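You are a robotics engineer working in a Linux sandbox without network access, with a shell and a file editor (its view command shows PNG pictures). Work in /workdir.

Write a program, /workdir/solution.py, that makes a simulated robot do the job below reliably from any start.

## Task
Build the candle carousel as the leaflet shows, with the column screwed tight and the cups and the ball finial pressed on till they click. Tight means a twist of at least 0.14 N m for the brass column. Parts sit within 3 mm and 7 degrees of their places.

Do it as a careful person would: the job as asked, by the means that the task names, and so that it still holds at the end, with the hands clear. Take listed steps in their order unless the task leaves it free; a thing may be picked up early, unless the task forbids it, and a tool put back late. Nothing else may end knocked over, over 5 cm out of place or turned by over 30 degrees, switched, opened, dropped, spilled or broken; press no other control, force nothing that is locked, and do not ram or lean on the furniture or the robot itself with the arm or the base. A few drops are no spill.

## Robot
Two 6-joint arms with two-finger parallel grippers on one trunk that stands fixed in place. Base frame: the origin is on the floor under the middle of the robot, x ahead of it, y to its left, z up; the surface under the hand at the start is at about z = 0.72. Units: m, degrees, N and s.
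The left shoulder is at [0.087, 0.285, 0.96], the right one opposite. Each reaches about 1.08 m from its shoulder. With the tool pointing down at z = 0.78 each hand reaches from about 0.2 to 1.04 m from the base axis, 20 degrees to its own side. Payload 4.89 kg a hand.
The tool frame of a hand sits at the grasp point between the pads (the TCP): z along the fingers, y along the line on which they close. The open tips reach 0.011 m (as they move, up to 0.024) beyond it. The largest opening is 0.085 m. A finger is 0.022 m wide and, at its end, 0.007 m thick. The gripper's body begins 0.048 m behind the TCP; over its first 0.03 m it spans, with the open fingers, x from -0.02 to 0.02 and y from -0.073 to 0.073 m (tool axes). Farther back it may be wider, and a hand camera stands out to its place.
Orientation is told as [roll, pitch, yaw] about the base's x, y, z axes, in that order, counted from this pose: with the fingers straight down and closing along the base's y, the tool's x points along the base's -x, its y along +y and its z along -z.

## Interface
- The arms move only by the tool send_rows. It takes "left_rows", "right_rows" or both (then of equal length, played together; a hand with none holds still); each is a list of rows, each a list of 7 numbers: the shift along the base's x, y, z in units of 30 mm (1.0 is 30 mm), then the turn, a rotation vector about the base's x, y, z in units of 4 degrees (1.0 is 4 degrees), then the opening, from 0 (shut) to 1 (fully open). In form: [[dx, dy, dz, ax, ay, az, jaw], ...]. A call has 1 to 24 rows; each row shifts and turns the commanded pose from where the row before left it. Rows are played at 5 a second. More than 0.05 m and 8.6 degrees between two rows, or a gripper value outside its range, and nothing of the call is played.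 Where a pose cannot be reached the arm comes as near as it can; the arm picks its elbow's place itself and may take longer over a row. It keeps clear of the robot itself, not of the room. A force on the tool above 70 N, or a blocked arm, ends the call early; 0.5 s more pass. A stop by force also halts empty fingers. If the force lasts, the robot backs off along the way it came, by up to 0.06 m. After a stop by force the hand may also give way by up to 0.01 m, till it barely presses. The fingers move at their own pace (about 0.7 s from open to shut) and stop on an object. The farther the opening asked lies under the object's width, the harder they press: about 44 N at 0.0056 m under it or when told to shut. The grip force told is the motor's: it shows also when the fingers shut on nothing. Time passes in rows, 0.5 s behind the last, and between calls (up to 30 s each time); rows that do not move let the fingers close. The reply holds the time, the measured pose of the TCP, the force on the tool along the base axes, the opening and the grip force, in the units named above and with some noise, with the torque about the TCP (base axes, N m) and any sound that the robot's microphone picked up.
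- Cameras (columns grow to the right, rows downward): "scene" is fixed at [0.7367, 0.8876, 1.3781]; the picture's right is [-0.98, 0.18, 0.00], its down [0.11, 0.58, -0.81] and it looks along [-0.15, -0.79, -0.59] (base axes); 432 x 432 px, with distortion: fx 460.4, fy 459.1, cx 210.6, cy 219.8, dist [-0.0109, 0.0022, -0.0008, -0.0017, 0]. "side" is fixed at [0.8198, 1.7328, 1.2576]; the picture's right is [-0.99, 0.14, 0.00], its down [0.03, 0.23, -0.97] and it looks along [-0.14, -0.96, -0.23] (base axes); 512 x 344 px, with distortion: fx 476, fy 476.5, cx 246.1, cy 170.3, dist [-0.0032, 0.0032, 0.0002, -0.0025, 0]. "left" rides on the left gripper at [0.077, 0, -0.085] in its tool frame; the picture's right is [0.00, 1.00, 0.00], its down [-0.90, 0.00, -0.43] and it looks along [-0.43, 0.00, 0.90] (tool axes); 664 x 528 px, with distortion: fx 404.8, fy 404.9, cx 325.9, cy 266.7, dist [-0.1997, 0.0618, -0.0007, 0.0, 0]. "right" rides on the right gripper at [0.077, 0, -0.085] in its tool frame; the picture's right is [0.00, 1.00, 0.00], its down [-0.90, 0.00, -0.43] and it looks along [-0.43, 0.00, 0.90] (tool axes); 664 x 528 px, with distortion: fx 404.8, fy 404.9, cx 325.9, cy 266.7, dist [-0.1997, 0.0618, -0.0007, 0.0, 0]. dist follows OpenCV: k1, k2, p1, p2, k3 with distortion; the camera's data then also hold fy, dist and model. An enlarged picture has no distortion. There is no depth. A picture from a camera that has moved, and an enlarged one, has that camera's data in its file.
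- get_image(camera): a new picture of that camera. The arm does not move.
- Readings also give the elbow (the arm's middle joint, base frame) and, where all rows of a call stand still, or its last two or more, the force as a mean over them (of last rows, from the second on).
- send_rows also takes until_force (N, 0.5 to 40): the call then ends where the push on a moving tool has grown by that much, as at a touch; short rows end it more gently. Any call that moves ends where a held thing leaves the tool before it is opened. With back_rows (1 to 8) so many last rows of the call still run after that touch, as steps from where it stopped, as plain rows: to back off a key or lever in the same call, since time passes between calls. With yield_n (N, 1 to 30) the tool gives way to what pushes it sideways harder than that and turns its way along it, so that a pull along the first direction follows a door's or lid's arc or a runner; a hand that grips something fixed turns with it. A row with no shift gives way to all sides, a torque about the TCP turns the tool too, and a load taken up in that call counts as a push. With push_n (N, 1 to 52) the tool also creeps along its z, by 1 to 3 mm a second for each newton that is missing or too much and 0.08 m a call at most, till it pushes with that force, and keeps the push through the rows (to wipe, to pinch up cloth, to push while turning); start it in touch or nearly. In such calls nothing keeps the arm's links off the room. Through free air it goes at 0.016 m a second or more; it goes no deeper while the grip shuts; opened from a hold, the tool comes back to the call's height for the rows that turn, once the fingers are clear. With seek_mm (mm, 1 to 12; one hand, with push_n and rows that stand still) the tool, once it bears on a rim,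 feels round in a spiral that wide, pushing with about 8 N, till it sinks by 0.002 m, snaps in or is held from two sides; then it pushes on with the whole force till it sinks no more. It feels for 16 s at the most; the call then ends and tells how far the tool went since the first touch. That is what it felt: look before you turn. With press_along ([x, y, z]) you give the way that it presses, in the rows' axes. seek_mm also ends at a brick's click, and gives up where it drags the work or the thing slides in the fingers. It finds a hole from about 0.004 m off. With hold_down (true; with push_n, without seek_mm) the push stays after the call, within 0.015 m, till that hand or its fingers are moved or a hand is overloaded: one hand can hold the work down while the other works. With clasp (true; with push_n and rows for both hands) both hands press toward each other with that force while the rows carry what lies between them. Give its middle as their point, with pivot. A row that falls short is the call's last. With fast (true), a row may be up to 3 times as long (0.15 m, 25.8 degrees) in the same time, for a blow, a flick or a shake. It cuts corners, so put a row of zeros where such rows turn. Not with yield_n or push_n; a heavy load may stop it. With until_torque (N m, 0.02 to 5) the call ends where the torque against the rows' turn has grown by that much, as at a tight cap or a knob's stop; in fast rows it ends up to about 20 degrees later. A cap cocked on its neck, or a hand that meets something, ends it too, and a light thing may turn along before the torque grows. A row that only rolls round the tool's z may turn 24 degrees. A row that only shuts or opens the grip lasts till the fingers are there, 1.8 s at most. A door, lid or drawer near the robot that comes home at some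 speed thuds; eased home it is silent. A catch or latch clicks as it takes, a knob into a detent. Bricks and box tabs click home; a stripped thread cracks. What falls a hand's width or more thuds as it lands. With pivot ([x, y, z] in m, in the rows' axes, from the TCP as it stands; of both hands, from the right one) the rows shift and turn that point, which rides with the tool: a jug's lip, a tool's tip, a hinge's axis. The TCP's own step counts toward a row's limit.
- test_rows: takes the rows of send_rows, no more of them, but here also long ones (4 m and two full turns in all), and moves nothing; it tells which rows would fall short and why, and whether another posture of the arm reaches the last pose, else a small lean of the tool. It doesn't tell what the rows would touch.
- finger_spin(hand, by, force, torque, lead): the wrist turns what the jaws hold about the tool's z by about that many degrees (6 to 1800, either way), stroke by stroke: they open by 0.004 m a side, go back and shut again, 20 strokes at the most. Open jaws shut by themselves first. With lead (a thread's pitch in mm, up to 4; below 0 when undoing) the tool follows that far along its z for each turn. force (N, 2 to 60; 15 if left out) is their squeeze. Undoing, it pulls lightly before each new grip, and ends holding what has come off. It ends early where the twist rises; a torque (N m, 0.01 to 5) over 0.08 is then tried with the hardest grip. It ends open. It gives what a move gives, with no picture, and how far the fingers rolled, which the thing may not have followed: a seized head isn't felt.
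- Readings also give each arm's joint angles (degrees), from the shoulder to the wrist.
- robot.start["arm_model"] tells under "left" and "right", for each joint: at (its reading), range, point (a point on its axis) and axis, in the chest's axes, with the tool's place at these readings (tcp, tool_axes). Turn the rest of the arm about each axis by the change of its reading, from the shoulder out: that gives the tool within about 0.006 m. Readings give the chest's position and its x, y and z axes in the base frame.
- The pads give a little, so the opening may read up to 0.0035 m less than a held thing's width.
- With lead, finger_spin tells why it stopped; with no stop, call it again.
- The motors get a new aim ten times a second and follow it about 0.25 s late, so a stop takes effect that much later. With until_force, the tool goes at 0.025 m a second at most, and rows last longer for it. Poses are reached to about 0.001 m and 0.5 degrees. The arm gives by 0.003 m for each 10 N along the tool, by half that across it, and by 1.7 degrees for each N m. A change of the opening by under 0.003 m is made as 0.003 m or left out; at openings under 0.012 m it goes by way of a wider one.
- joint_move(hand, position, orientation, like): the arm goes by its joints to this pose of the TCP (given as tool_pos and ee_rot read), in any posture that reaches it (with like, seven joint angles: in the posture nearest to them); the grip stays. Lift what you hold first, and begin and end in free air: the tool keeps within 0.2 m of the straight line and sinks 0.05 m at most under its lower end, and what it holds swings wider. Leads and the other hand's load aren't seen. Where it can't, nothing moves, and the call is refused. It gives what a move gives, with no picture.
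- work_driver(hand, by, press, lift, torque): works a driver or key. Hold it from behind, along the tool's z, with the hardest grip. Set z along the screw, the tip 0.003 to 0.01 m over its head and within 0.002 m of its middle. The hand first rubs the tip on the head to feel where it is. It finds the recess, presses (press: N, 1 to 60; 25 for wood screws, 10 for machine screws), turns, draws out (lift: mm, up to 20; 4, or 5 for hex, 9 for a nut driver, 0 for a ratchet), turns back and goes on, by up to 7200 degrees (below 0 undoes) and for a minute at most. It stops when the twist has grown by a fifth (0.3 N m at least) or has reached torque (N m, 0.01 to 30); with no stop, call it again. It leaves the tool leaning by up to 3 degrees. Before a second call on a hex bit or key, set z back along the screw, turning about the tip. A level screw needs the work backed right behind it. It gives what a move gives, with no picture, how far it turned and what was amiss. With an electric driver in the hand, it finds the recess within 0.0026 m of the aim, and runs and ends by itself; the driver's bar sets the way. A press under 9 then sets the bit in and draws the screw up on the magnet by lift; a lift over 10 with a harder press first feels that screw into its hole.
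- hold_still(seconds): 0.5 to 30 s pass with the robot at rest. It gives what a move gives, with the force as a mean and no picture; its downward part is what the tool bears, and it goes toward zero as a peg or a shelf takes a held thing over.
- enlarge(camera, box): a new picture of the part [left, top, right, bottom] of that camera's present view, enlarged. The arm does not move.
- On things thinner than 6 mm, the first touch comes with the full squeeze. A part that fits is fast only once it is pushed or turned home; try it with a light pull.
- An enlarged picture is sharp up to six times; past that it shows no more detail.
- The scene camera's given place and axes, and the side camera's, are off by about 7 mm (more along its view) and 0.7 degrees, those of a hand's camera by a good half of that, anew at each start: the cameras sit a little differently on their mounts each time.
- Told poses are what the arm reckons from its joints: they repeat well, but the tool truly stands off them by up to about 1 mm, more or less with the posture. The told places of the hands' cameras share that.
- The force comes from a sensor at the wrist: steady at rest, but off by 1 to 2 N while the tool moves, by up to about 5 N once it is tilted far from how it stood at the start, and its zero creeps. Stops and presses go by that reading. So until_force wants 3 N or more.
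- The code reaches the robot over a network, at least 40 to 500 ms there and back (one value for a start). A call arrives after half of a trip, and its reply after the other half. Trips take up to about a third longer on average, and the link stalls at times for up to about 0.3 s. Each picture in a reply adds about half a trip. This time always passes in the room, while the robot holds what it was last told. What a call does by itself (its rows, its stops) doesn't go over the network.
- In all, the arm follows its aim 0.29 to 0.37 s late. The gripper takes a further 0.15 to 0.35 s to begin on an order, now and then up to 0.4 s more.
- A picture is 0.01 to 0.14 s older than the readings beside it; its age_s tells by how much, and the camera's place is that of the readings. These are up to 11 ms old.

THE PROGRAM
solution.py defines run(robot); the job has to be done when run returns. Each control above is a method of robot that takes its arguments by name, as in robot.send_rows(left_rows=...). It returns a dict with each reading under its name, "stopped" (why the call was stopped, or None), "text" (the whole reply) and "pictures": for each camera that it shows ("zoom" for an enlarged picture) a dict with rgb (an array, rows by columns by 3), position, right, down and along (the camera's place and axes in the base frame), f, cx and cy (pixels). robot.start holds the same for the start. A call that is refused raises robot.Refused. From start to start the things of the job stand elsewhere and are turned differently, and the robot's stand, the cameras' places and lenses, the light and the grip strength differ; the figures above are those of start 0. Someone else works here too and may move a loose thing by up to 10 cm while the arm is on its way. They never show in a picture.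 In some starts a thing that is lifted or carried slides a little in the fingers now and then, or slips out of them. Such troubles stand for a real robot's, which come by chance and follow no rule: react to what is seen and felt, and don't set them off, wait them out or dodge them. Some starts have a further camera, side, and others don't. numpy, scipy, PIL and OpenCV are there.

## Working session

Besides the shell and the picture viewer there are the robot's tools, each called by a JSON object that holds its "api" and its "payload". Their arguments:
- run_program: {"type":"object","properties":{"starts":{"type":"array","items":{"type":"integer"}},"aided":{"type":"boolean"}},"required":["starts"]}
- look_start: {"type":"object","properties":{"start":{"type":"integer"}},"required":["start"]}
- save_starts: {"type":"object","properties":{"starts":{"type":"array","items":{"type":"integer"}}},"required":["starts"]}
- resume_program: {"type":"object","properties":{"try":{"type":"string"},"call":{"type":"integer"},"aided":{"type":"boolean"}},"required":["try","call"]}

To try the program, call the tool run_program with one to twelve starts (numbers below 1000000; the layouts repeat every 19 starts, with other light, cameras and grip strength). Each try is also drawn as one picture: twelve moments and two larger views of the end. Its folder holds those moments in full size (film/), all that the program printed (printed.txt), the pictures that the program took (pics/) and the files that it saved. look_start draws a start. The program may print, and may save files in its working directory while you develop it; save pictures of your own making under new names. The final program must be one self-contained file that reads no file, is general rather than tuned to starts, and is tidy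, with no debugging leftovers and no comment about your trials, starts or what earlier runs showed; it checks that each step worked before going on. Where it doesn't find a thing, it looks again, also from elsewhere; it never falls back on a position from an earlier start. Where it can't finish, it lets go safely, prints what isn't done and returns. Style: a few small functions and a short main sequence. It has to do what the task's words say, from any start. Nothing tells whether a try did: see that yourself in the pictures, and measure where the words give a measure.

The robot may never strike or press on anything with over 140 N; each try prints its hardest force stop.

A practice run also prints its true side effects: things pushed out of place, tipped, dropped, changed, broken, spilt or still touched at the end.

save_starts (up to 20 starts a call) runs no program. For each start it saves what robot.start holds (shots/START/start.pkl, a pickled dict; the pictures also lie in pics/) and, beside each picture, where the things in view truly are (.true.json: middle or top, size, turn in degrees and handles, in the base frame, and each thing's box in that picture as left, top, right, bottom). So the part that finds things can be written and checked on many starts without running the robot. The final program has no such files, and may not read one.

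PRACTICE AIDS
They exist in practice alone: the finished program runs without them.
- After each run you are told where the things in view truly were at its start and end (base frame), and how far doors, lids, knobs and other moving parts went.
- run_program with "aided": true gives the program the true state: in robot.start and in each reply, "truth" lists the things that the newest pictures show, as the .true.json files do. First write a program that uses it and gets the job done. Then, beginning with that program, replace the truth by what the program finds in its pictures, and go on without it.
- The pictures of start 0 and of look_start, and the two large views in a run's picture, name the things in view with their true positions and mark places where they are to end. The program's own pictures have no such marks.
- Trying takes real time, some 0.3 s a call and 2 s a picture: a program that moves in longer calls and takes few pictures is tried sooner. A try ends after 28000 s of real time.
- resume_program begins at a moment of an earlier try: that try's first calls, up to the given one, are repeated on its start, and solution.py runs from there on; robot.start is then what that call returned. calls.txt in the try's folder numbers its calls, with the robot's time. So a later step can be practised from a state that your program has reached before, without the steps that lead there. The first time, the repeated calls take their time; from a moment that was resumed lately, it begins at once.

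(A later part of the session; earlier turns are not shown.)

```bash
cd /workdir && cat src/e_bench.py src/d_arm.py
```

```text
# ---------------------------------------------------------------- keeping track of the bench

STANCES = np.array([turn(Z, yaw) @ turn(Y, pitch) @ turn(X, roll) @ DOWN
                    for yaw, pitch, roll in grid(range(0, 360, 15), range(-45, 31, 15), (-20, 0, 20))])
GAZE = np.array([-0.27, 0, 0.963])
SWEEPS = ((0, 0, 15), (-0.08, 0, 30), (0.05, 50, 0), (0, -50, -10))
FIXTURES = (PARTS_TRAY, VANE_TRAY, LEAFLET)


class Bench:
    """The two hands, and what is known of the things before them."""

    def __init__(self, robot):
        self.link = Link(robot)
        self.hands = [Hand(self.link, side) for side in HANDS]
        self.active, self.base = self.hands[0], Thing(BASE, np.eye(4))
        self.things, self.lost, self.frame = [], [], np.eye(4)
        self.sweeps, self.sides = itertools.cycle(SWEEPS), itertools.cycle(((-70, 70), (-20, 130), (20, -130)))

    def all(self, *kinds):
        return [thing for thing in self.things if thing.kind in kinds]

    def loose(self, *kinds):
        return [thing for thing in self.all(*kinds) if not thing.host]

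    def fitted(self, *kinds):
        return [thing for thing in self.all(*kinds) if thing.host]

    def missing(self, kind):
        return KIT[kind] - len(self.all(kind))

    def open_seats(self, kind):
        """The (host, seat) pairs that still wait for a part of this kind."""
        host_kind, seats = SEATS[kind][:2]
        return [(host, seat) for host in ([self.base] if host_kind is BASE else self.fitted(host_kind)) for seat in seats
                if not any(part.host is host and norm((part.seat - seat)[:2, 3]) < 4 * MM for part in self.all(kind))]

    def under_fan(self, point):
        """Tells whether a hand that reaches for this point would come close to the fitted vanes."""
        return norm((point - self.base.spot)[:2]) < 0.21

    def forget(self, thing):
        self.things.remove(thing)
        self.lost.append(thing)
        for guest in [part for part in self.things if part.host is thing]:
            self.forget(guest)

    def add(self, thing, views):
        self.things.append(thing)
        for view in views:
            view.screens.append(thing)

    # -------- moving about and looking

    def other(self, hand):
        return self.hands[hand is self.hands[0]]

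    def obstacles(self, hand, without=None, other_joints=PARKED):
        clouds = [thing.cloud for thing in self.things if thing not in (hand.held, without)]
        points = np.vstack([BEAM, self.other(hand).arm.cloud(other_joints), *clouds])
        return points[points[:, 2] > TABLE + 1 * MM]

    def park(self, hand):
        if np.abs(hand.joints - PARKED).max() > 3:
            hand.travel(hand.hops(PARKED), self.obstacles(hand, other_joints=self.other(hand).joints))

    def go(self, hand, tool):
        """Brings a hand to a pose, with the other out of its way."""
        self.park(self.other(hand))
        self.active = hand
        goal, points = hand.arm.solve(tool), self.obstacles(hand)
        try:
            hand.travel([*(hand.low_roads(goal, points, self.frame) if hand.held else ()), *hand.hops(goal)], points)
        except Trouble:
            if not hand.held or hand.grips(hand.span):
                hand.arm.failed.append(goal)
            raise

    def snap(self, points, margin):
        return self.active.snap(points, margin, self.things)

    def look(self, point, distance, radius, yaw, pitch=15, hands=None):
        """A picture of a point from so far away, with the tool as nearly at this yaw and pitch as it can be."""
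        wanted, options = (turn(Z, yaw) @ turn(Y, pitch) @ DOWN)[:3, :3], []
        for hand in hands or ([self.active] if self.active.held else self.hands):
            tools = pose(point) @ STANCES @ pose(-distance * GAZE - hand.mount[:3, 3])
            joints, axes = hand.arm.solve(tools), tools[:, :3, :3]
            costs = (angle(axes @ GAZE, wanted @ GAZE) + 0.2 * angle(axes[..., 1], wanted[:, 1])
                     + hand.arm.strain(joints) + 40 * norm(point - hand.arm.shoulder) + 5 * (hand is not self.active))
            points = self.obstacles(hand)
            free = (k for k in np.argsort(costs)
                    if np.isfinite(costs[k]) and hand.room(joints[k], points, 85, hand.held) > 25)
            options += [(costs[k], hand, tools[k]) for k in itertools.islice(free, 1)]
        if not options:
            raise Trouble("no hand can look at a place")
        _, hand, tool = min(options, key=lambda option: option[0])
        hand.opening = 0 if hand.held else 85
        self.go(hand, tool)
        return self.snap([point], radius / MM)

    def sweep(self):
        """Pictures all along the bench, each time from another side."""
        ahead, yaw, pitch = next(self.sweeps)
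        places = [moved(self.frame, (ahead, y, 0)) for y in (-0.35, -0.18, 0, 0.18, 0.35)]
        if norm(places[0] - self.active.pose[:3, 3]) > norm(places[-1] - self.active.pose[:3, 3]):
            places.reverse()
        return [self.look(place, 0.37, 0.22, heading(self.frame[:3, 0]) + yaw, pitch) for place in places]

    # -------- finding things

    def ground(self, points):
        """The height of what a loose thing would lie on at these points; nan off the work area."""
        heights = np.where((np.abs(moved(inv(self.frame), points)[:, :2]) < (0.25, 0.6)).all(1), TABLE, np.nan)
        for thing in self.all(*FIXTURES, BASE):
            local, shape = moved(inv(thing.place), points)[:, :2], thing.kind.shape
            inside = ((local > shape.points.min(0)[:2]) & (local < shape.points.max(0)[:2])).all(1)
            if thing.kind is BASE:
                inside = norm(local, axis=1) < 80 * MM
            heights[inside] = TABLE + {BASE: 20, LEAFLET: np.nan}.get(thing.kind, 8) * MM
        return heights

    def confirm(self, thing, views, *sigmas, axes=np.eye(3)):
        """Corrects a thing's pose by the pictures; tells whether it is there."""
        score, place = locate(thing, views, *sigmas, axes=axes)
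        if score > SURE:
            thing.place = place
        return score > SURE

    def track(self, host, view):
        """Corrects where the carousel stands, and how its hub is turned, by a picture of one of its parts."""
        spin = {BASE: 3, HUB: 5}.get(host.kind, 0.02)
        score, place = locate(host, [view], *[(2 * k, 2 * k, 0.02, 0.02, 0.02, spin * k) for k in (1, 4)])
        if score < (0.22 if host is self.base else 0.3):
            raise Trouble(f"the {host.kind.name} is no longer where it was")
        self.base.place = pose((place - host.place)[:3, 3]) @ self.base.place
        host.place = place

    def overlaps(self, thing):
        tree = cKDTree(thing.cloud)
        return any(np.isfinite(tree.query(other.cloud, distance_upper_bound=3 * MM)[0]).mean() > 0.15
                   for other in self.all(*KIT))

    def examine(self, kind, point, radius, views):
        """Looks closely, from two sides, for a part that may lie in any way near a point."""
        def ground(points):
            return np.where(norm((points - point)[:, :2], axis=1) < radius, self.ground(points), np.nan)

        point = np.r_[point[:2], TABLE + 20 * MM]
        close = [self.look(point, 0.3, radius + kind.shape.radius, heading(self.frame[:3, 0]) + yaw, -5)
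                 for yaw in next(self.sides)]
        found = [(FOUND, None)]
        for rests in kind.rests, kind.props:
            if max(score for score, _ in found) < CERTAIN:
                found += [(score, thing) for score, thing in search(kind, rests, close, ground, self.all(*KIT), 12)
                          if not self.overlaps(thing)]
        _, thing = max(found, key=lambda find: find[0])
        if thing:
            self.add(thing, views)

    def find_racked(self, views):
        for tray in self.all(*RACKS):
            kind, homes = RACKS[tray.kind]
            for thing in (Thing(kind, tray.place @ home) for home in homes if self.missing(kind)):
                fits = [locate(thing, [view], (2, 2, 0.1, 0.3, 0.3, 1)) for view in views_of(thing.spot, views)]
                score, thing.place = max(fits, key=lambda found: found[0], default=(0, thing.place))
                if score > FOUND and not self.overlaps(thing):
                    self.add(thing, views)

    def find_loose(self, kind, views):
        """Searches for the missing parts of a kind. Doubtful finds, and the places where one was lost,
        get a closer look."""
        leads, found = [(0.35, part.spot, 0.08) for part in self.lost if part.kind is kind], []
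        plain = 1 if leads else 0.45
        for rank, rest in enumerate(kind.rests):
            if sum(score > 0.45 for score, _ in found) < self.missing(kind):
                more = search(kind, [rest], views, self.ground, self.all(*KIT), 5 + 3 * self.missing(kind))
                found = distinct(found + [(score - 0.05 * rank, thing) for score, thing in more])
        for score, thing in found[:self.missing(kind) + 2]:
            if score > plain and self.missing(kind) and not self.overlaps(thing):
                self.add(thing, views)
            elif score > 0.22 and not self.overlaps(thing):
                leads.append((score, thing.spot, 0.025))
        for _, point, radius in sorted(leads, key=lambda lead: -lead[0]):
            if self.missing(kind):
                with suppress(Trouble):
                    self.examine(kind, point, radius, views)
        self.lost = [part for part in self.lost if self.missing(part.kind)]

    def find_base(self, views):
        """Finds the base; of the four turns in which it looks the same, it gets that nearest to its last one."""
        for view in views:
            del view.screens[1:]
        kind = BASE_WITH_CUPS if len(self.fitted(CUP)) > 1 else BASE
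        found = [find for view in views
                 for find in search(kind, kind.rests, [view], lambda points: TABLE + 0 * self.ground(points), [], 3)]
        score, base = max(found, key=lambda find: find[0], default=(0, None))
        if score < 0.2:
            raise Trouble("the base is not in sight")
        place = base.place
        quarters = round(heading((inv(place) @ self.base.place)[:3, 0]) / 90)
        self.base.place = pose([*place[:2, 3], TABLE]) @ turn(Z, heading(place[:3, 0]) + 90 * quarters)

    def find_fixtures(self, views):
        for view in views:
            del view.screens[1:]
        yaws = heading(self.frame[:3, 0]) + np.arange(-20, 21, 2)
        trays, frame = find_trays(views, yaws)
        score, place = match_plan(LEAFLET, views, yaws, lambda points: (
            np.abs(moved(inv(frame), points)[:, :2] - (0.2, 0)) < (0.15, 0.5)).all(1))
        self.frame, fixtures = frame, trays + [Thing(LEAFLET, place)] * int(score > 0.4)
        for thing in fixtures:
            thing.place = fit(thing, thing.place, views, spring((10, 10, 0.02, 0.01, 0.01, 3)), (8, 5, 3, 2, 1))
            self.things = [other for other in self.things if other.kind is not thing.kind] + [thing]

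    def calibrate(self, hand):
        """Finds out how the hand's camera sits on its mount, and where the base is."""
        centre = moved(self.base.place, (0, 0, 0.02))
        away = heading(centre - hand.arm.shoulder)
        hand.mount_error = np.eye(4)
        views = [self.look(centre, 0.27, 0.11, away + yaw, pitch, [hand])
                 for yaw, pitch in ((-60, -15), (0, 15), (60, -15))]
        self.find_base(views[1:2])
        hand.mount_error = calibrate(self.base, views)
        if min(agreement(self.base, self.base.place, [view]) for view in views) < 0.3:
            raise Trouble(f"the {hand.side} camera's views of the base disagree")

    def take_stock(self, views):
        """Finds the fixtures and the loose parts in pictures of the whole bench."""
        self.find_fixtures(views)
        for view in views:
            view.screens[1:] = self.things
        for part in self.loose(*KIT):
            if all(locate(part, [view], (2, 2, 0.1, 0.3, 0.3, 2))[0] < SURE for view in views_of(part.spot, views)):
                self.forget(part)
        for view in views:
            view.screens[1:] = self.things
        self.find_racked(views)
        for kind in KIT:
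            self.find_loose(kind, views)

    def get_bearings(self):
        """Finds the base, calibrates the cameras on it, and takes stock."""
        pictures = [self.link.robot.start["pictures"][name] for name in ("scene", *HANDS)]
        self.frame = find_trays([View(picture, camera_of(picture)) for picture in pictures], range(0, 360, 10))[1]
        self.things = [Thing(LEAFLET, self.frame @ shift(110, y)) for y in (-400, 0, 400)]
        for hand in self.hands:
            hand.mount_error = np.eye(4)
        views = self.sweep()
        self.find_fixtures(views)
        self.find_base(views)
        self.things.append(self.base)
        for hand in (self.active, self.other(self.active)):
            self.calibrate(hand)
        for view in views:
            view.camera = view.camera @ view.hand.mount_error
        self.take_stock(views)

    # -------- checking the carousel

    def check_seat(self, part, views):
        """Tells whether a part is seen in its seat (True), is not in it (False), or can't be made out (None).
        A part that is seen askew or standing high becomes a loose one."""
        fits = [locate(part, [view], (1, 1, 0.3, 1, 1, 1), (2, 2, 5, 5, 5, 2)) for view in views]
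        if any(score > SURE and norm((place - part.place)[:3, 3]) < 3.5 * MM and angle(place[:3, 2], Z) < 6.5
               for score, place in fits):
            return True
        score, place = max(fits, key=lambda found: found[0])
        if score > 0.45:
            part.host, part.doubt, part.place = None, 2, place
            return False
        hidden = max(len(view.edges(part, part.place)[0]) for view in views) < 60
        return None if score > 0.2 or hidden else False

    def inspect(self):
        """Looks the carousel over from two sides, and notes which parts really sit in it."""
        centre = moved(self.base.place, (0, 0, 0.09))
        views = [self.look(centre, 0.33, 0.13, heading(self.frame[:3, 0]) + yaw, -20) for yaw in (-70, 70)]
        for view, host in itertools.product(views, self.fitted(HUB) or [self.base]):
            with suppress(Trouble):
                self.track(host, view)
        for kind in KIT:
            if sum(part.fast for part in self.fitted(kind)) == KIT[kind]:
                continue
            for part in self.fitted(kind):
                if self.check_seat(part, views) is False and part.host:
                    self.forget(part)
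            for host, seat in self.open_seats(kind):
                part = Thing(kind, seat @ shift(z=SEATS[kind][3]), host)
                if self.missing(kind) and (self.check_seat(part, views) or not part.host):
                    self.add(part, views)

    def survey(self):
        """Finds everything anew."""
        views = self.sweep()
< truncated lines 297-362 >
...ax(0) + 30)).all(1)]
    return min(gaps(boxes, local).min(initial=30), (frame[2, 3] - TABLE) / MM + lowest.min())


@cache
def gripper_skin(opening):
    """Points just outside the gripper, in the tool frame."""
    points = grid(range(-64, 112, 8), range(-96, 97, 8), range(-200, 33, 8))
    return points[np.abs(gaps(gripper_boxes(opening), points) - 4.5) < 4] * MM


def skyline(points):
    """A function that tells how high the points reach at and close round any places."""
    heights = np.full((600, 600), TABLE + 20 * MM, np.float32)

    def cells(places):
        return tuple(np.moveaxis((places[..., :2] / (4 * MM) + (100, 300)).astype(int).clip(0, 599), -1, 0))

    np.maximum.at(heights, cells(points), points[:, 2])
    heights = cv2.dilate(heights, cv2.getStructuringElement(cv2.MORPH_ELLIPSE, (5, 5)))
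    return lambda places: heights[cells(places)]


class Arm:
    """The geometry of one arm. Joints are the six angles that move, in degrees."""

    def __init__(self, side, chest):
        self.sign, self.failed = 1 if side == "right" else -1, []
        self.shoulder = chest + np.multiply(SHOULDER, (1, -self.sign, 1))

    def frames(self, joints):
        """The tool's pose, and the points where the links meet, from the shoulder to the TCP."""
        pan, lift, elbow, nod, lean, roll = np.radians(joints) * (self.sign, 1, 1, 1, 1, self.sign)
        out, aside = np.array([np.cos(pan), np.sin(pan), 0]), self.sign * np.array([-np.sin(pan), np.cos(pan), 0])
        upper, fore, up, link = (out * np.sin(a) + Z * np.cos(a) for a in (
            lift, lift + elbow, lift + elbow - nod, lift + elbow - nod + np.pi / 2))
        z = aside * np.cos(lean) - up * np.sin(lean)
        x = np.cross(link, z) * np.sin(roll) - link * np.cos(roll)
        points = np.cumsum([self.shoulder, UPPER_ARM * upper, FOREARM * fore, WRIST_ASIDE * aside, WRIST * link,
                            TOOL * z], axis=0)
        return pose(points[-1], np.column_stack([x, np.cross(z, x), z])), points

    def solve(self, tools):
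        """The joints for each of the tool's poses; nan where it is out of reach."""
        x, y, z, place = np.moveaxis(np.asarray(tools)[..., :3, :], -1, 0)
        wrist = place - TOOL * z - self.shoulder
        with np.errstate(invalid="ignore"):
            pan = np.arctan2(wrist[..., 1], wrist[..., 0]) - self.sign * np.arcsin(
                WRIST_ASIDE / norm(wrist[..., :2], axis=-1))
            out = np.stack([np.cos(pan), np.sin(pan), 0 * pan], -1)
            lean = np.arccos(self.sign * (z * np.cross(Z, out)).sum(-1))
            tip = np.arctan2(-(z * out).sum(-1), -z[..., 2])
            link = out * np.cos(tip)[..., None] - Z * np.sin(tip)[..., None]
            far, high = ((wrist - WRIST * link) * out).sum(-1), (wrist - WRIST * link)[..., 2]
            elbow = np.arccos((far ** 2 + high ** 2 - UPPER_ARM ** 2 - FOREARM ** 2) / (2 * UPPER_ARM * FOREARM))
        lift = np.arctan2(far, high) - np.arctan2(FOREARM * np.sin(elbow), UPPER_ARM + FOREARM * np.cos(elbow))
        roll = self.sign * np.arctan2((link * y).sum(-1), -(link * x).sum(-1))
        joints = np.degrees(np.stack([self.sign * pan, lift, elbow, lift + elbow - tip, lean, roll], -1))
        return np.where(((joints > LOWEST) & (joints < HIGHEST)).all(-1, keepdims=True), joints, np.nan)

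    def cloud(self, joints):
        """Points round the whole arm, with its foot; the upper arm lies aside from the shoulder and the elbow."""
        tool, (shoulder, elbow, *wrist, tcp) = self.frames(joints)
        aside = 1.15 * (wrist[1] - wrist[0])
        chain = np.array([shoulder - 0.16 * Z, shoulder, shoulder + aside, elbow + aside, elbow, *wrist,
                          (wrist[2] + tcp) / 2])
        spine = np.vstack(np.linspace(chain[:-1], chain[1:], 12))
        corners = np.vstack([grid(*box[:6].reshape(3, 2)) for box in gripper_boxes(40)])
        return np.vstack([*(spine[:, None] + 0.085 * AROUND), moved(tool, corners * MM)])

    def room(self, joints, points):
        """The distance (mm) from the forearm and the wrist to the nearest point."""
        links = self.frames(joints)[1][1:5]
        points = points[points[:, 2] > links[:, 2].min() - 0.1]
        spine = np.vstack(np.linspace(links[:-1], links[1:], 12))
        return cKDTree(spine).query(points, distance_upper_bound=0.1)[0].min(initial=0.1) / MM - 62

    def strain(self, joints):
        """A cost for postures near the ends of the arm's reach, or near one that it has failed to get to."""
        elbow, lean, roll = joints[..., 2], joints[..., 4], joints[..., 5]
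        excess = np.stack([32 - elbow, elbow - 135, np.abs(lean - 90) - 50, np.abs(roll) - 155])
        likeness = sum(np.exp(-(np.abs(joints - failed)[..., :5].max(-1) / 20) ** 2) for failed in self.failed)
        return np.nan_to_num(excess.clip(0).sum(0) + 40 * likeness, nan=np.inf)


def eased(poses, stride):
    """Splits a path into calls of rows, a stride long at most, that start and end gently."""
    steps = np.array([step_between(a, b) for a, b in zip(poses, poses[1:])])
    effort = np.r_[0, np.cumsum(np.maximum(norm(steps[:, :3], axis=1) / stride, norm(steps[:, 3:], axis=1) / 0.14))]
    calls = int(effort[-1] / 21) + 1
    count = min(int(effort[-1] / calls) + 3, 24)
    pace = np.minimum(1, 0.4 * np.minimum(np.arange(count) + 1, count - np.arange(count)))
    for call in range(calls):
        at = np.interp((call + np.cumsum(pace) / pace.sum()) / calls * effort[-1], effort, np.arange(len(poses)))
        index = np.minimum(at.astype(int), len(steps) - 1)
        yield [stepped(poses[k], steps[k] * share) for k, share in zip(index, at - index)]


class Link:
    """The robot, with the readings of its latest replies and a count of the snaps it has heard."""

    def __init__(self, robot):
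        self.robot, self.readings, self.snaps = robot, dict(robot.start), 0

    def call(self, control, **arguments):
        try:
            reply = getattr(self.robot, control)(**arguments)
        except self.robot.Refused as refusal:
            raise Trouble(f"{control} was refused: {refusal}") from None
        self.readings.update(reply)
        self.snaps += "snap" in str(reply.get("heard"))
        return reply


class Hand:
    """An arm with its gripper and camera. The grip is the held part's pose in the tool frame, the span its width."""

    def __init__(self, link, side):
        self.link, self.side = link, side
        self.arm = Arm(side, np.array(link.readings["chest position"]))
        picture = link.readings["pictures"][side]
        self.lens, self.picture_size = lens_of(picture), np.array(picture["rgb"].shape[1::-1])
        self.mount, self.mount_error = inv(self.pose) @ camera_of(picture), np.eye(4)
        self.opening, self.tare = 85, np.zeros(3)
        self.held, self.grip, self.span = None, None, 0

    def reading(self, name):
        return np.array(self.link.readings[f"{self.side}_{name}"])

    @property
    def pose(self):
        axes = Rotation.from_euler("xyz", self.reading("ee_rot"), degrees=True).as_matrix()
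        return pose(self.reading("tool_pos"), axes) @ DOWN

    @property
    def joints(self):
        return np.delete(self.reading("joint angles"), 2)

    @property
    def width(self):
        return float(self.reading("width")) / MM

    @property
    def twist(self):
        return self.reading("ft_torque")[2]

    def grips(self, width):
        """Tells whether the fingers stand as they would on a part of this width."""
        return abs(self.width - width) < min(3, 0.55 * width)

    def command(self, rows, **options):
        reply = self.link.call("send_rows", **{f"{self.side}_rows": [[*row, self.opening / 85] for row in rows]},
                               **options)
        if self.held:
            self.held.place = self.pose @ self.grip
        return reply["stopped"]

    def send(self, poses, **options):
        """Goes through these poses, a row each; returns why it was stopped, if it was."""
        steps = [step_between(a, b) for a, b in zip([self.pose, *poses], poses)]
        return self.command([[*step[:3] / 0.03, *np.degrees(step[3:]) / 4] for step in steps], **options)

    def set_jaws(self, opening):
        self.opening = opening
        self.send([self.pose])

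    def follow(self, path):
        for poses in eased([self.pose, *path], 0.02 if self.held else 0.045):
            stopped = self.send(poses)
            miss = step_between(self.pose, poses[-1])
            if stopped or norm(miss[:3]) > 5 * MM or norm(miss[3:]) > 0.04:
                raise Trouble(f"the {self.side} arm was stopped on its way: {stopped or 'it fell short'}")

    def move(self, tool):
        self.follow([tool])

    def rise(self, millimetres):
        self.move(shift(z=millimetres) @ self.pose)

    def feel(self, tool, force=6, stride=4):
        """Goes straight to a pose, so many mm a row, but stops at a touch; tells whether there was one."""
        step = step_between(self.pose, tool)
        count = min(int(max(norm(step[:3]) / (stride * MM), norm(step[3:]) / 0.05)) + 1, 24)
        self.tare = self.reading("force")
        return self.send([stepped(self.pose, step * (k + 1) / count) for k in range(count)], until_force=force)

    def press(self, force):
        """Pushes straight down; the arm first gives way to what pushes it aside."""
        eased_off = shift(*0.15 * (self.reading("force") - self.tare)[:2]) @ self.pose
        self.send([eased_off] * 5, push_n=force, press_along=[0, 0, -1])

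    def relax(self):
        """Takes back the push that the arm keeps up after a press."""
        for _ in range(4):
            push = self.reading("force")[2] - self.tare[2]
            if push > 2.5:
                self.send([shift(z=0.33 * push) @ self.pose])

    def roll(self, degrees, **options):
        """Rolls the upright hand about its axis, clockwise as seen from above."""
        count = int(abs(degrees) / 21) + 1
        return self.command([[0, 0, 0, 0, 0, -degrees / count / 4]] * count, **options)

    def room(self, joints, points, opening, loaded=False):
        """The distance (mm) from the arm, the gripper and its load to the nearest obstacle."""
        tool = self.arm.frames(joints)[0]
        gaps = [self.arm.room(joints, points), room_around(tool, gripper_boxes(round(opening)), points)]
        if loaded:
            gaps.append(room_around(tool @ self.grip, box_around(self.held.kind.shape), points))
        return min(gaps)

    def hops(self, goal):
        """Paths of the joints to a goal: the direct one, and ever higher ones."""
        ends = np.array([self.joints, goal])
        places = np.array([self.arm.frames(joints)[0][:3, 3] for joints in ends])
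        levers = norm((places - self.arm.shoulder)[:, :2], axis=1)
        yield np.linspace(*ends, 30)
        for level in places[:, 2].max() + np.array([0, 0.04, 0.08, 0.13, 0.2, 0.28]):
            tops = ends + np.degrees((level - places[:, 2]) / levers)[:, None] * RAISE
            path = np.vstack([np.linspace(ends[0], tops[0], 7)[:-1], np.linspace(*tops, 22),
                              np.linspace(tops[1], ends[1], 7)[1:]])
            path[1:-1] = (path[:-2] + path[1:-1] + path[2:]) / 3
            yield path

    def low_roads(self, goal, points, bench_frame):
        """Paths of the joints that go round what is tall, and keep the load low and away from the table's edge."""
        corners, share = self.held.kind.shape.points, np.linspace(0, 1, 41)
        load = moved(self.grip, grid(*np.linspace(corners.min(0), corners.max(0), 8).T))
        body, heights, roads = np.vstack([gripper_skin(round(self.width)), load]), skyline(points), []
        for timing in (1, 0.4, 2.5):
            tools = np.array([self.arm.frames(self.joints + (goal - self.joints) * part)[0] for part in share ** timing])
            start, end = tools[[0, -1]]
            for bow in grid(*[np.arange(-2, 3) * 0.07] * 2, [0]):
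                tools[:, :3, 3] = np.linspace(start, end, 41)[:, :3, 3] + np.outer(4 * share * (1 - share), bow)
                spots = body @ tools[:, :3, :3].transpose(0, 2, 1) + tools[:, None, :3, 3]
                needed = tools[:, 2, 3] + (heights(spots) - spots[..., 2]).max(1) + 12 * MM
                needed[[0, -1]] = np.maximum(needed[[0, -1]], (start[2, 3], end[2, 3]))
                tools[:, 2, 3] = (needed - 0.015 * (np.abs(np.arange(41)[:, None] - np.arange(41)) - 1).clip(0)).max(1)
                road = np.array([*np.linspace(start, tools[0], 4), *tools[1:-1], *np.linspace(tools[-1], end, 4)])
                way = moved(inv(bench_frame), (road @ self.grip)[:, :3, 3])
                risk = 0.03 + way[1:, 2] + 3 * (np.abs(way[1:, 0]) - 0.09).clip(0)
                roads.append((risk @ norm(np.diff(way, axis=0), axis=1), road))
        paths = (self.arm.solve(road) for _, road in sorted(roads, key=lambda road: road[0]))
        return [path for path in paths if np.abs(np.diff(path, axis=0)).max() < 45][:5]

    def travel(self, paths, points):
        """Goes by the first of these paths of the joints that keeps well clear of the points."""
        opening, wish = (self.width, 9) if self.held else (max(self.width, self.opening), 22)
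        best = np.inf, None
        for rank, path in enumerate(paths):
            if 3 * rank >= best[0] or not ((path > LOWEST - 5) & (path < HIGHEST + 5)).all():
                continue
            room = np.array([self.room(joints, points, opening, self.held) for joints in path])
            cost = 3 * rank + (np.maximum(wish - room, 0) ** 2).sum() / 10
            if cost < best[0] and room[2:].min() > min(3, room[0] - 1, room[-1] - 1):
                best = cost, path
        if best[1] is None:
            raise Trouble(f"the {self.side} arm has no free way")
        self.follow([self.arm.frames(joints)[0] for joints in best[1][1:]])

    def snap(self, points, margin, screens):
        """An enlarged picture of these points and so many mm around them, from where the hand is."""
        local = moved(inv(self.pose @ self.mount @ self.mount_error), points)
        local = (local[:, None] + margin * MM * np.array([X, -X, Y, -Y])).reshape(-1, 3)
        local[:, 2] = np.maximum(local[:, 2], 0.8 * norm(local[:, :2], axis=1))
        pixels = cv2.projectPoints(local, np.zeros(3), np.zeros(3), *self.lens)[0][:, 0].clip(0, self.picture_size)
        share = np.clip((np.ptp(pixels, axis=0) / self.picture_size).max(), 1 / 6, 1)
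        size = share * self.picture_size
        corner = np.clip((pixels.min(0) + pixels.max(0) - size) / 2, 0, self.picture_size - size)
        box = [int(edge) for edge in (*corner, *(corner + size))]
        picture = self.link.call("enlarge", camera=self.side, box=box)["pictures"]["zoom"]
        fingers = Thing(gripper_kind(round(self.width)), self.pose)
        view = View(picture, camera_of(picture) @ self.mount_error, [fingers, *screens])
        view.hand = self
        return view
```

```bash
cd /workdir && cat src/a_geometry.py src/b_parts.py
```

```text
"""Builds the candle carousel: column, cups, candles, hub, vanes and finial, in the leaflet's order.

Every part is found by fitting its known shape to the edges in the hand cameras' pictures. Grips and
ways are planned against a model of the arms and the bench. Units are metres, degrees and newtons.
"""
import itertools
from collections import namedtuple
from contextlib import suppress
from functools import cache, cached_property, partial

import cv2
import numpy as np
from numpy.linalg import inv, norm
from scipy.linalg import block_diag
from scipy.spatial import ConvexHull, cKDTree
from scipy.spatial.transform import Rotation

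MM = 0.001
X, Y, Z = np.eye(3)
HANDS = ("left", "right")
TABLE = 0.72


class Trouble(Exception):
    """A step did not work out."""


# ---------------------------------------------------------------- poses (4 x 4 matrices)

def pose(place=(0, 0, 0), axes=np.eye(3)):
    out = np.eye(4)
    out[:3, :3], out[:3, 3] = axes, place
    return out


def turn(axis, degrees):
    return pose(axes=cv2.Rodrigues(np.radians(degrees) * np.asarray(axis, float))[0])


def shift(x=0, y=0, z=0):
    """The pose of a shift given in millimetres."""
    return pose(np.array([x, y, z]) * MM)


def moved(frame, points):
    return np.asarray(points) @ frame[:3, :3].T + frame[:3, 3]


def unit(vector):
    return vector / np.maximum(norm(vector, axis=-1, keepdims=True), 1e-12)


def angle(a, b):
    return np.degrees(np.arccos(np.clip(unit(a) @ unit(b), -1, 1)))


def heading(vector):
    return np.degrees(np.arctan2(vector[1], vector[0]))


def step_between(a, b):
    """The shift and the rotation vector (radians) that lead from pose a to pose b."""
    return np.r_[b[:3, 3] - a[:3, 3], Rotation.from_matrix(b[:3, :3] @ a[:3, :3].T).as_rotvec()]


def stepped(frame, step):
    return pose(frame[:3, 3] + step[:3], cv2.Rodrigues(np.asarray(step[3:], float))[0] @ frame[:3, :3])


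def grid(*axes):
    return np.stack(np.meshgrid(*axes, indexing="ij"), -1).reshape(-1, len(axes))


# ---------------------------------------------------------------- shapes

def turned(profile, sides=36, at=(0, 0, 0)):
    """The mesh of a solid of revolution; the profile lists (radius, height) in mm from below."""
    around = np.arange(sides) * 2 * np.pi / sides
    points = [(r * np.cos(a), r * np.sin(a), z) for r, z in profile for a in around]
    faces = []
    for ring, k in itertools.product(range(len(profile) - 1), range(sides)):
        a, b = ring * sides + k, ring * sides + (k + 1) % sides
        faces += [(a, b, b + sides)] * int(profile[ring][0] > 0)
        faces += [(a, b + sides, a + sides)] * int(profile[ring + 1][0] > 0)
    return (np.array(points) + at) * MM, np.array(faces)


def convex(corners):
    """The mesh of the convex solid with these corners (mm)."""
    points = np.array(corners, float) * MM
    hull = ConvexHull(points)
    a, b, c = points[hull.simplices].transpose(1, 0, 2)
    outward = (np.cross(b - a, c - a) * hull.equations[:, :3]).sum(1) > 0
    return points, np.where(outward[:, None], hull.simplices, hull.simplices[:, ::-1])


def block(x, y, z):
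    return convex(grid(x, y, z))


def loop(corners):
    """The lines that join these corners all round."""
    return list(zip(corners, np.roll(corners, -1, axis=0)))


class Shape:
    """A mesh that tells which of its edges a camera sees. Marks are further lines on its faces."""

    def __init__(self, meshes, marks=()):
        firsts = np.cumsum([0] + [len(points) for points, _ in meshes])
        self.points = np.vstack([points for points, _ in meshes])
        self.faces = np.vstack([faces + first for (_, faces), first in zip(meshes, firsts)])
        a, b, c = self.points[self.faces].transpose(1, 0, 2)
        self.normals = unit(np.cross(b - a, c - a) / MM ** 2)
        self.levels = (self.normals * a).sum(1)
        owner = {(f[k], f[(k + 1) % 3]): n for n, f in enumerate(self.faces.tolist()) for k in range(3)}
        edges = np.array([(*e, n, owner[e[::-1]]) for e, n in owner.items() if e[0] < e[1] and e[::-1] in owner])
        bend = (self.normals[edges[:, 2]] * self.normals[edges[:, 3]]).sum(1)
        edges, bend = edges[bend < 0.9999], bend[bend < 0.9999]
        self.ends, self.sides, self.sharp = self.points[edges[:, :2]], edges[:, 2:], bend < 0.87
        self.marks = np.reshape(marks, (-1, 2, 3)) * MM
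        self.middle = (self.points.min(0) + self.points.max(0)) / 2
        self.radius = norm(self.points - self.middle, axis=1).max()

    def surface(self, spacing):
        """Points all over the shape, about so far apart, by preference on its edges."""
        count = int(2 * self.radius / spacing) + 2
        shares = grid(*[np.linspace(0, 1, count)] * 2)
        shares = np.column_stack([shares, 1 - shares.sum(1)])[shares.sum(1) <= 1]
        on_edges = np.linspace(self.ends[self.sharp, 0], self.ends[self.sharp, 1], 2 * count)
        points = np.vstack([self.points, *on_edges, *(shares @ self.points[self.faces])])
        return points[np.unique(np.round(points / spacing) @ (1, 1e3, 1e6), return_index=True)[1]]

    def hides(self, eye, points):
        """Which of the points lie behind the shape, seen from the eye."""
        front = self.normals @ eye > self.levels
        a, b, c = (self.points[self.faces[front]] - eye).transpose(1, 0, 2)
        rays = points - eye
        hit = (points @ self.normals[front].T < self.levels[front] - 0.02 * MM)
        for first, second in ((a, b), (b, c), (c, a)):
            hit &= rays @ np.cross(first, second).T <= 0
        return hit.any(1)

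    def edges(self, eye, spacing):
        """Points on the edges that show from the eye, and the edges' directions."""
        facing = (self.normals @ eye > self.levels)[self.sides]
        ends = np.vstack([self.ends[(facing[:, 0] != facing[:, 1]) | (self.sharp & facing[:, 0])], self.marks])
        along = ends[:, 1] - ends[:, 0]
        seen_length = norm(np.cross(along, unit(ends[:, 0] - eye)), axis=1)
        reach = np.cumsum(seen_length)
        at = np.arange(spacing / 2, reach[-1], spacing)
        index = np.searchsorted(reach, at)
        points = ends[index, 1] - along[index] * ((reach[index] - at) / seen_length[index])[:, None]
        free = ~self.hides(eye, points)
        return points[free], unit(along[index][free])


# ---------------------------------------------------------------- the things on the bench

class Kind:
    """A sort of thing: its shape and colour, the poses in which it rests, and after how many degrees
    about its axis it looks the same (0 if it is round). The spot is a point that shows its colour."""

    def __init__(self, name, shape, colour=None, repeat=0, rests=((0, 0),), spot=None):
        self.name, self.shape, self.colour, self.repeat = name, shape, colour, repeat
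        self.spot = shape.middle if spot is None else np.array(spot) * MM
        self.height = shape.points[:, 2].max() / MM
        self.rests = [self.resting(turn(Y, pitch) @ turn(X, roll)) for pitch, roll in rests]

    def resting(self, attitude):
        """The pose in which it touches the ground in this attitude, with its spot over the origin."""
        return pose([*-moved(attitude, self.spot)[:2], -moved(attitude, self.shape.points)[:, 2].min()]) @ attitude

    @property
    def props(self):
        """Poses in which it may lie on or against something."""
        return [shift(z=height) @ self.resting(turn(Y, tip) @ pose(axes=rest[:3, :3]))
                for rest in self.rests for height, tip in ((0, -20), (0, 20), (12, 0), (12, -20), (12, 20), (24, 0))]

    @cached_property
    def cloud(self):
        return self.shape.surface(np.clip(self.shape.radius / 25, 3 * MM, 12 * MM))


class Thing:
    """A thing and where it is. Once it sits on a host, it moves with that.
    The doubt tells by how many mm its height may be off."""

    def __init__(self, kind, seat, host=None):
        self.kind, self.seat, self.host, self.doubt, self.fast = kind, seat, host, 0.3, False

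    @property
    def place(self):
        return self.host.place @ self.seat if self.host else self.seat

    @place.setter
    def place(self, place):
        self.seat = inv(self.host.place) @ place if self.host else place

    @property
    def spot(self):
        return moved(self.place, self.kind.spot)

    @property
    def cloud(self):
        return moved(self.place, self.kind.cloud)

    @property
    def corners(self):
        return moved(self.place, self.kind.shape.points)


def vane_shape():
    pitch = turn(X, 30)

    def rib(x, half_width):
        return list(moved(pitch, grid([x], [-half_width, half_width], [-0.93, 0.93])) + (0, 0, 6.67))

    blade = rib(42, 12) + rib(80, 23.1) + rib(88.2, 21) + rib(93.2, 14.8) + rib(95.1, 5.5)
    return Shape([block((0, 12), (-1, 1), (-12.6, 0)), block((0, 36), (-1, 1), (0, 12.7)),
                  convex(list(grid([36], (-1, 1), (0, 12.7))) + rib(42, 12)), convex(blade)],
                 [grid([0], (-0.7, 0.7), [z]) for z in (-12.6, 12.7)] * 10)


def hub_shape():
    slot = [(9.3, -2.08, 18), (21.6, -2.08, 18), (21.6, 2.08, 18), (9.3, 2.08, 18)]
    marks = [line for k in range(6) for line in loop(moved(turn(Z, 60 * k), slot))]
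    return Shape([turned([(2.75, 18), (2.75, 0), (23.8, 0), (25, 1.2), (25, 16.8), (23.8, 18), (2.75, 18)], 48)],
                 marks)


def base_shape(on_pegs):
    return Shape([turned([(0, 0), (78, 0), (81.6, 4.4), (82, 5.4), (82, 14.4), (81.6, 15.4), (78, 20), (0, 20)], 72),
                  turned([(0, 20), (3, 20), (3, 33), (2, 34), (0, 34)], 16),
                  *(turned(on_pegs, 16, (*peg, 20)) for peg in PEGS)])


def finial_shape():
    ball = [(11 * np.cos(a), 24 + 11 * np.sin(a)) for a in np.radians(np.arange(-47, 90, 12))]
    return Shape([turned([(0, 10), (2.5, 10), (2.5, 0), (7.5, 0), *ball, (0, 35)])])


PEGS = grid((-40, 40), (-40, 40))
BASE = Kind("base", base_shape([(0, 0), (2.9, 0), (2.9, 7.9), (1.8, 9), (0, 9)]), "brown", 90)
BASE_WITH_CUPS = Kind("base", base_shape([(0, 13), (17, 13), (17, 14.5), (9.2, 14.5), (9.2, 30), (0, 30)]), "brown", 90,
                      spot=(0, 0, 20))
COLUMN = Kind("column", Shape([turned([
    (0, 0), (13, 0), (13, 16.2), (5, 23.8), (5, 126.5), (9, 131.8), (9, 135), (2.5, 135), (2.5, 165), (0.9, 168),
    (0, 168)])]), "brass", rests=((0, 0), (91.7, 0)), spot=(0, 0, 18))
CUP = Kind("cup", Shape([turned([
    (0, 0), (11, 0), (11, 13), (17, 13), (17, 14.5), (9.2, 14.5), (9.2, 30), (7.7, 30), (6.3, 28.7), (6.3, 15),
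    (0, 15)])]), "brass", rests=((0, 0), (65, 0), (116.5, 0), (180, 0)))
CANDLE = Kind("candle", Shape([turned([(0, 0), (6, 0), (6, 62), (1.5, 72), (1.1, 72), (1.1, 78), (0, 78)], 24)]),
              "red", rests=((90, 0), (0, 0)))
HUB = Kind("hub", hub_shape(), "wood", 60, rests=((0, 0), (180, 0), (90, 0)), spot=(0, 0, 18))
VANE = Kind("vane", vane_shape(), "wood", 360, rests=((10.9, -32.5), (-3, 150)), spot=(68, 0, 6.7))
FINIAL = Kind("finial", finial_shape(), "red", rests=((81.7, 0), (0, 0)), spot=(0, 0, 24))
KIT = {COLUMN: 1, CUP: 4, CANDLE: 4, HUB: 1, VANE: 6, FINIAL: 1}

VANE_TRAY = Kind("vane tray", Shape([
    block((-115, 115), (-96, 96), (0, 8)), block((-111, -91), (-93, 93), (8, 32)), block((3, 23), (-93, 93), (8, 32))]),
    "green")
PARTS_TRAY = Kind("parts tray", Shape([
    block((-108, 108), (-118, 118), (0, 8)), block((76, 102), (-112, 112), (8, 30)),
    block((-66, -62), (-88, -84), (8, 22))]), "green")
LEAFLET = Kind("leaflet", Shape([convex([(x, y, z) for x, z in ((0, 1), (155, 270), (155, 0)) for y in (-211, 211)])]),
               "pale")
RACKS = {VANE_TRAY: (VANE, [shift(x, y, 32) @ turn(Y, 2.8) for x, y in grid((-107, 7), (-62, 0, 62))]),
         PARTS_TRAY: (CANDLE, [shift(89, y, 12) for y in (-84, -28, 28, 84)])}

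# Seen from above: rectangles (mm) that have a thing's colour (1) or lack it (below 0), later ones on top.
PLANS = {VANE_TRAY: [(-1, (-145, 145), (-126, 126)), (1, (-115, 115), (-96, 96)),
                     (-2, (-111, -91), (-93, 93)), (-2, (3, 23), (-93, 93))],
         PARTS_TRAY: [(-1, (-138, 138), (-148, 148)), (1, (-108, 108), (-118, 118)), (-1, (80, 102), (-112, 112))],
         LEAFLET: [(-1, (-25, 30), (-245, 245)), (1, (0, 30), (-211, 211))]}

# Where a part goes: on which host, at which poses of it, how deep (mm), and how high it stands till it is made fast.
SEATS = {COLUMN: (BASE, [shift(z=20)], 14, 5),
         CUP: (BASE, [shift(x, y, 20) for x, y in PEGS], 9, 1.3),
         CANDLE: (CUP, [shift(z=15)], 15, 0),
         HUB: (COLUMN, [shift(z=135)], 33, 0),
         VANE: (HUB, [turn(Z, 60 * k) @ shift(9.45, 0, 18) for k in range(6)], 12.6, 0),
         FINIAL: (HUB, [shift(z=20)], 13, 1.6)}

# Where a part is gripped (mm): a frame in it with the pads along y, its width there, and how far below that
# the pads may reach. The spare handles serve only to move a part that lies badly.
HANDLES = {COLUMN: [(shift(z=133.4), 18, 21.4), (shift(z=100), 10, 25)],
           CUP: [(shift(z=28), 18.4, 12)],
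           CANDLE: [(shift(z=56), 12, 20)],
           HUB: [(shift(z=13), 50, 11)],
           VANE: [(shift(17, 0, 11), 2, 9)],
           FINIAL: [(shift(z=24), 22, 16)]}
SPARE_HANDLES = {COLUMN: [(shift(z=55), 10, 40)],
                 CUP: [(shift(z=2), 22, 40), (shift(z=15) @ turn(X, 90), 30, 40)],
                 CANDLE: [(shift(z=25), 12, 40), (shift(z=39) @ turn(X, 90), 78, 40)],
                 HUB: [(shift(z=9), 50, 40)],
                 VANE: [(shift(57, 0, 6.7) @ turn(X, 30), 33, 40), (shift(65, 0, 6.7) @ turn(X, 30), 37.5, 40),
                        (shift(8, 0, 0), 2, 40)],
                 FINIAL: [(shift(z=17.5) @ turn(X, 90), 35, 40)]}
```

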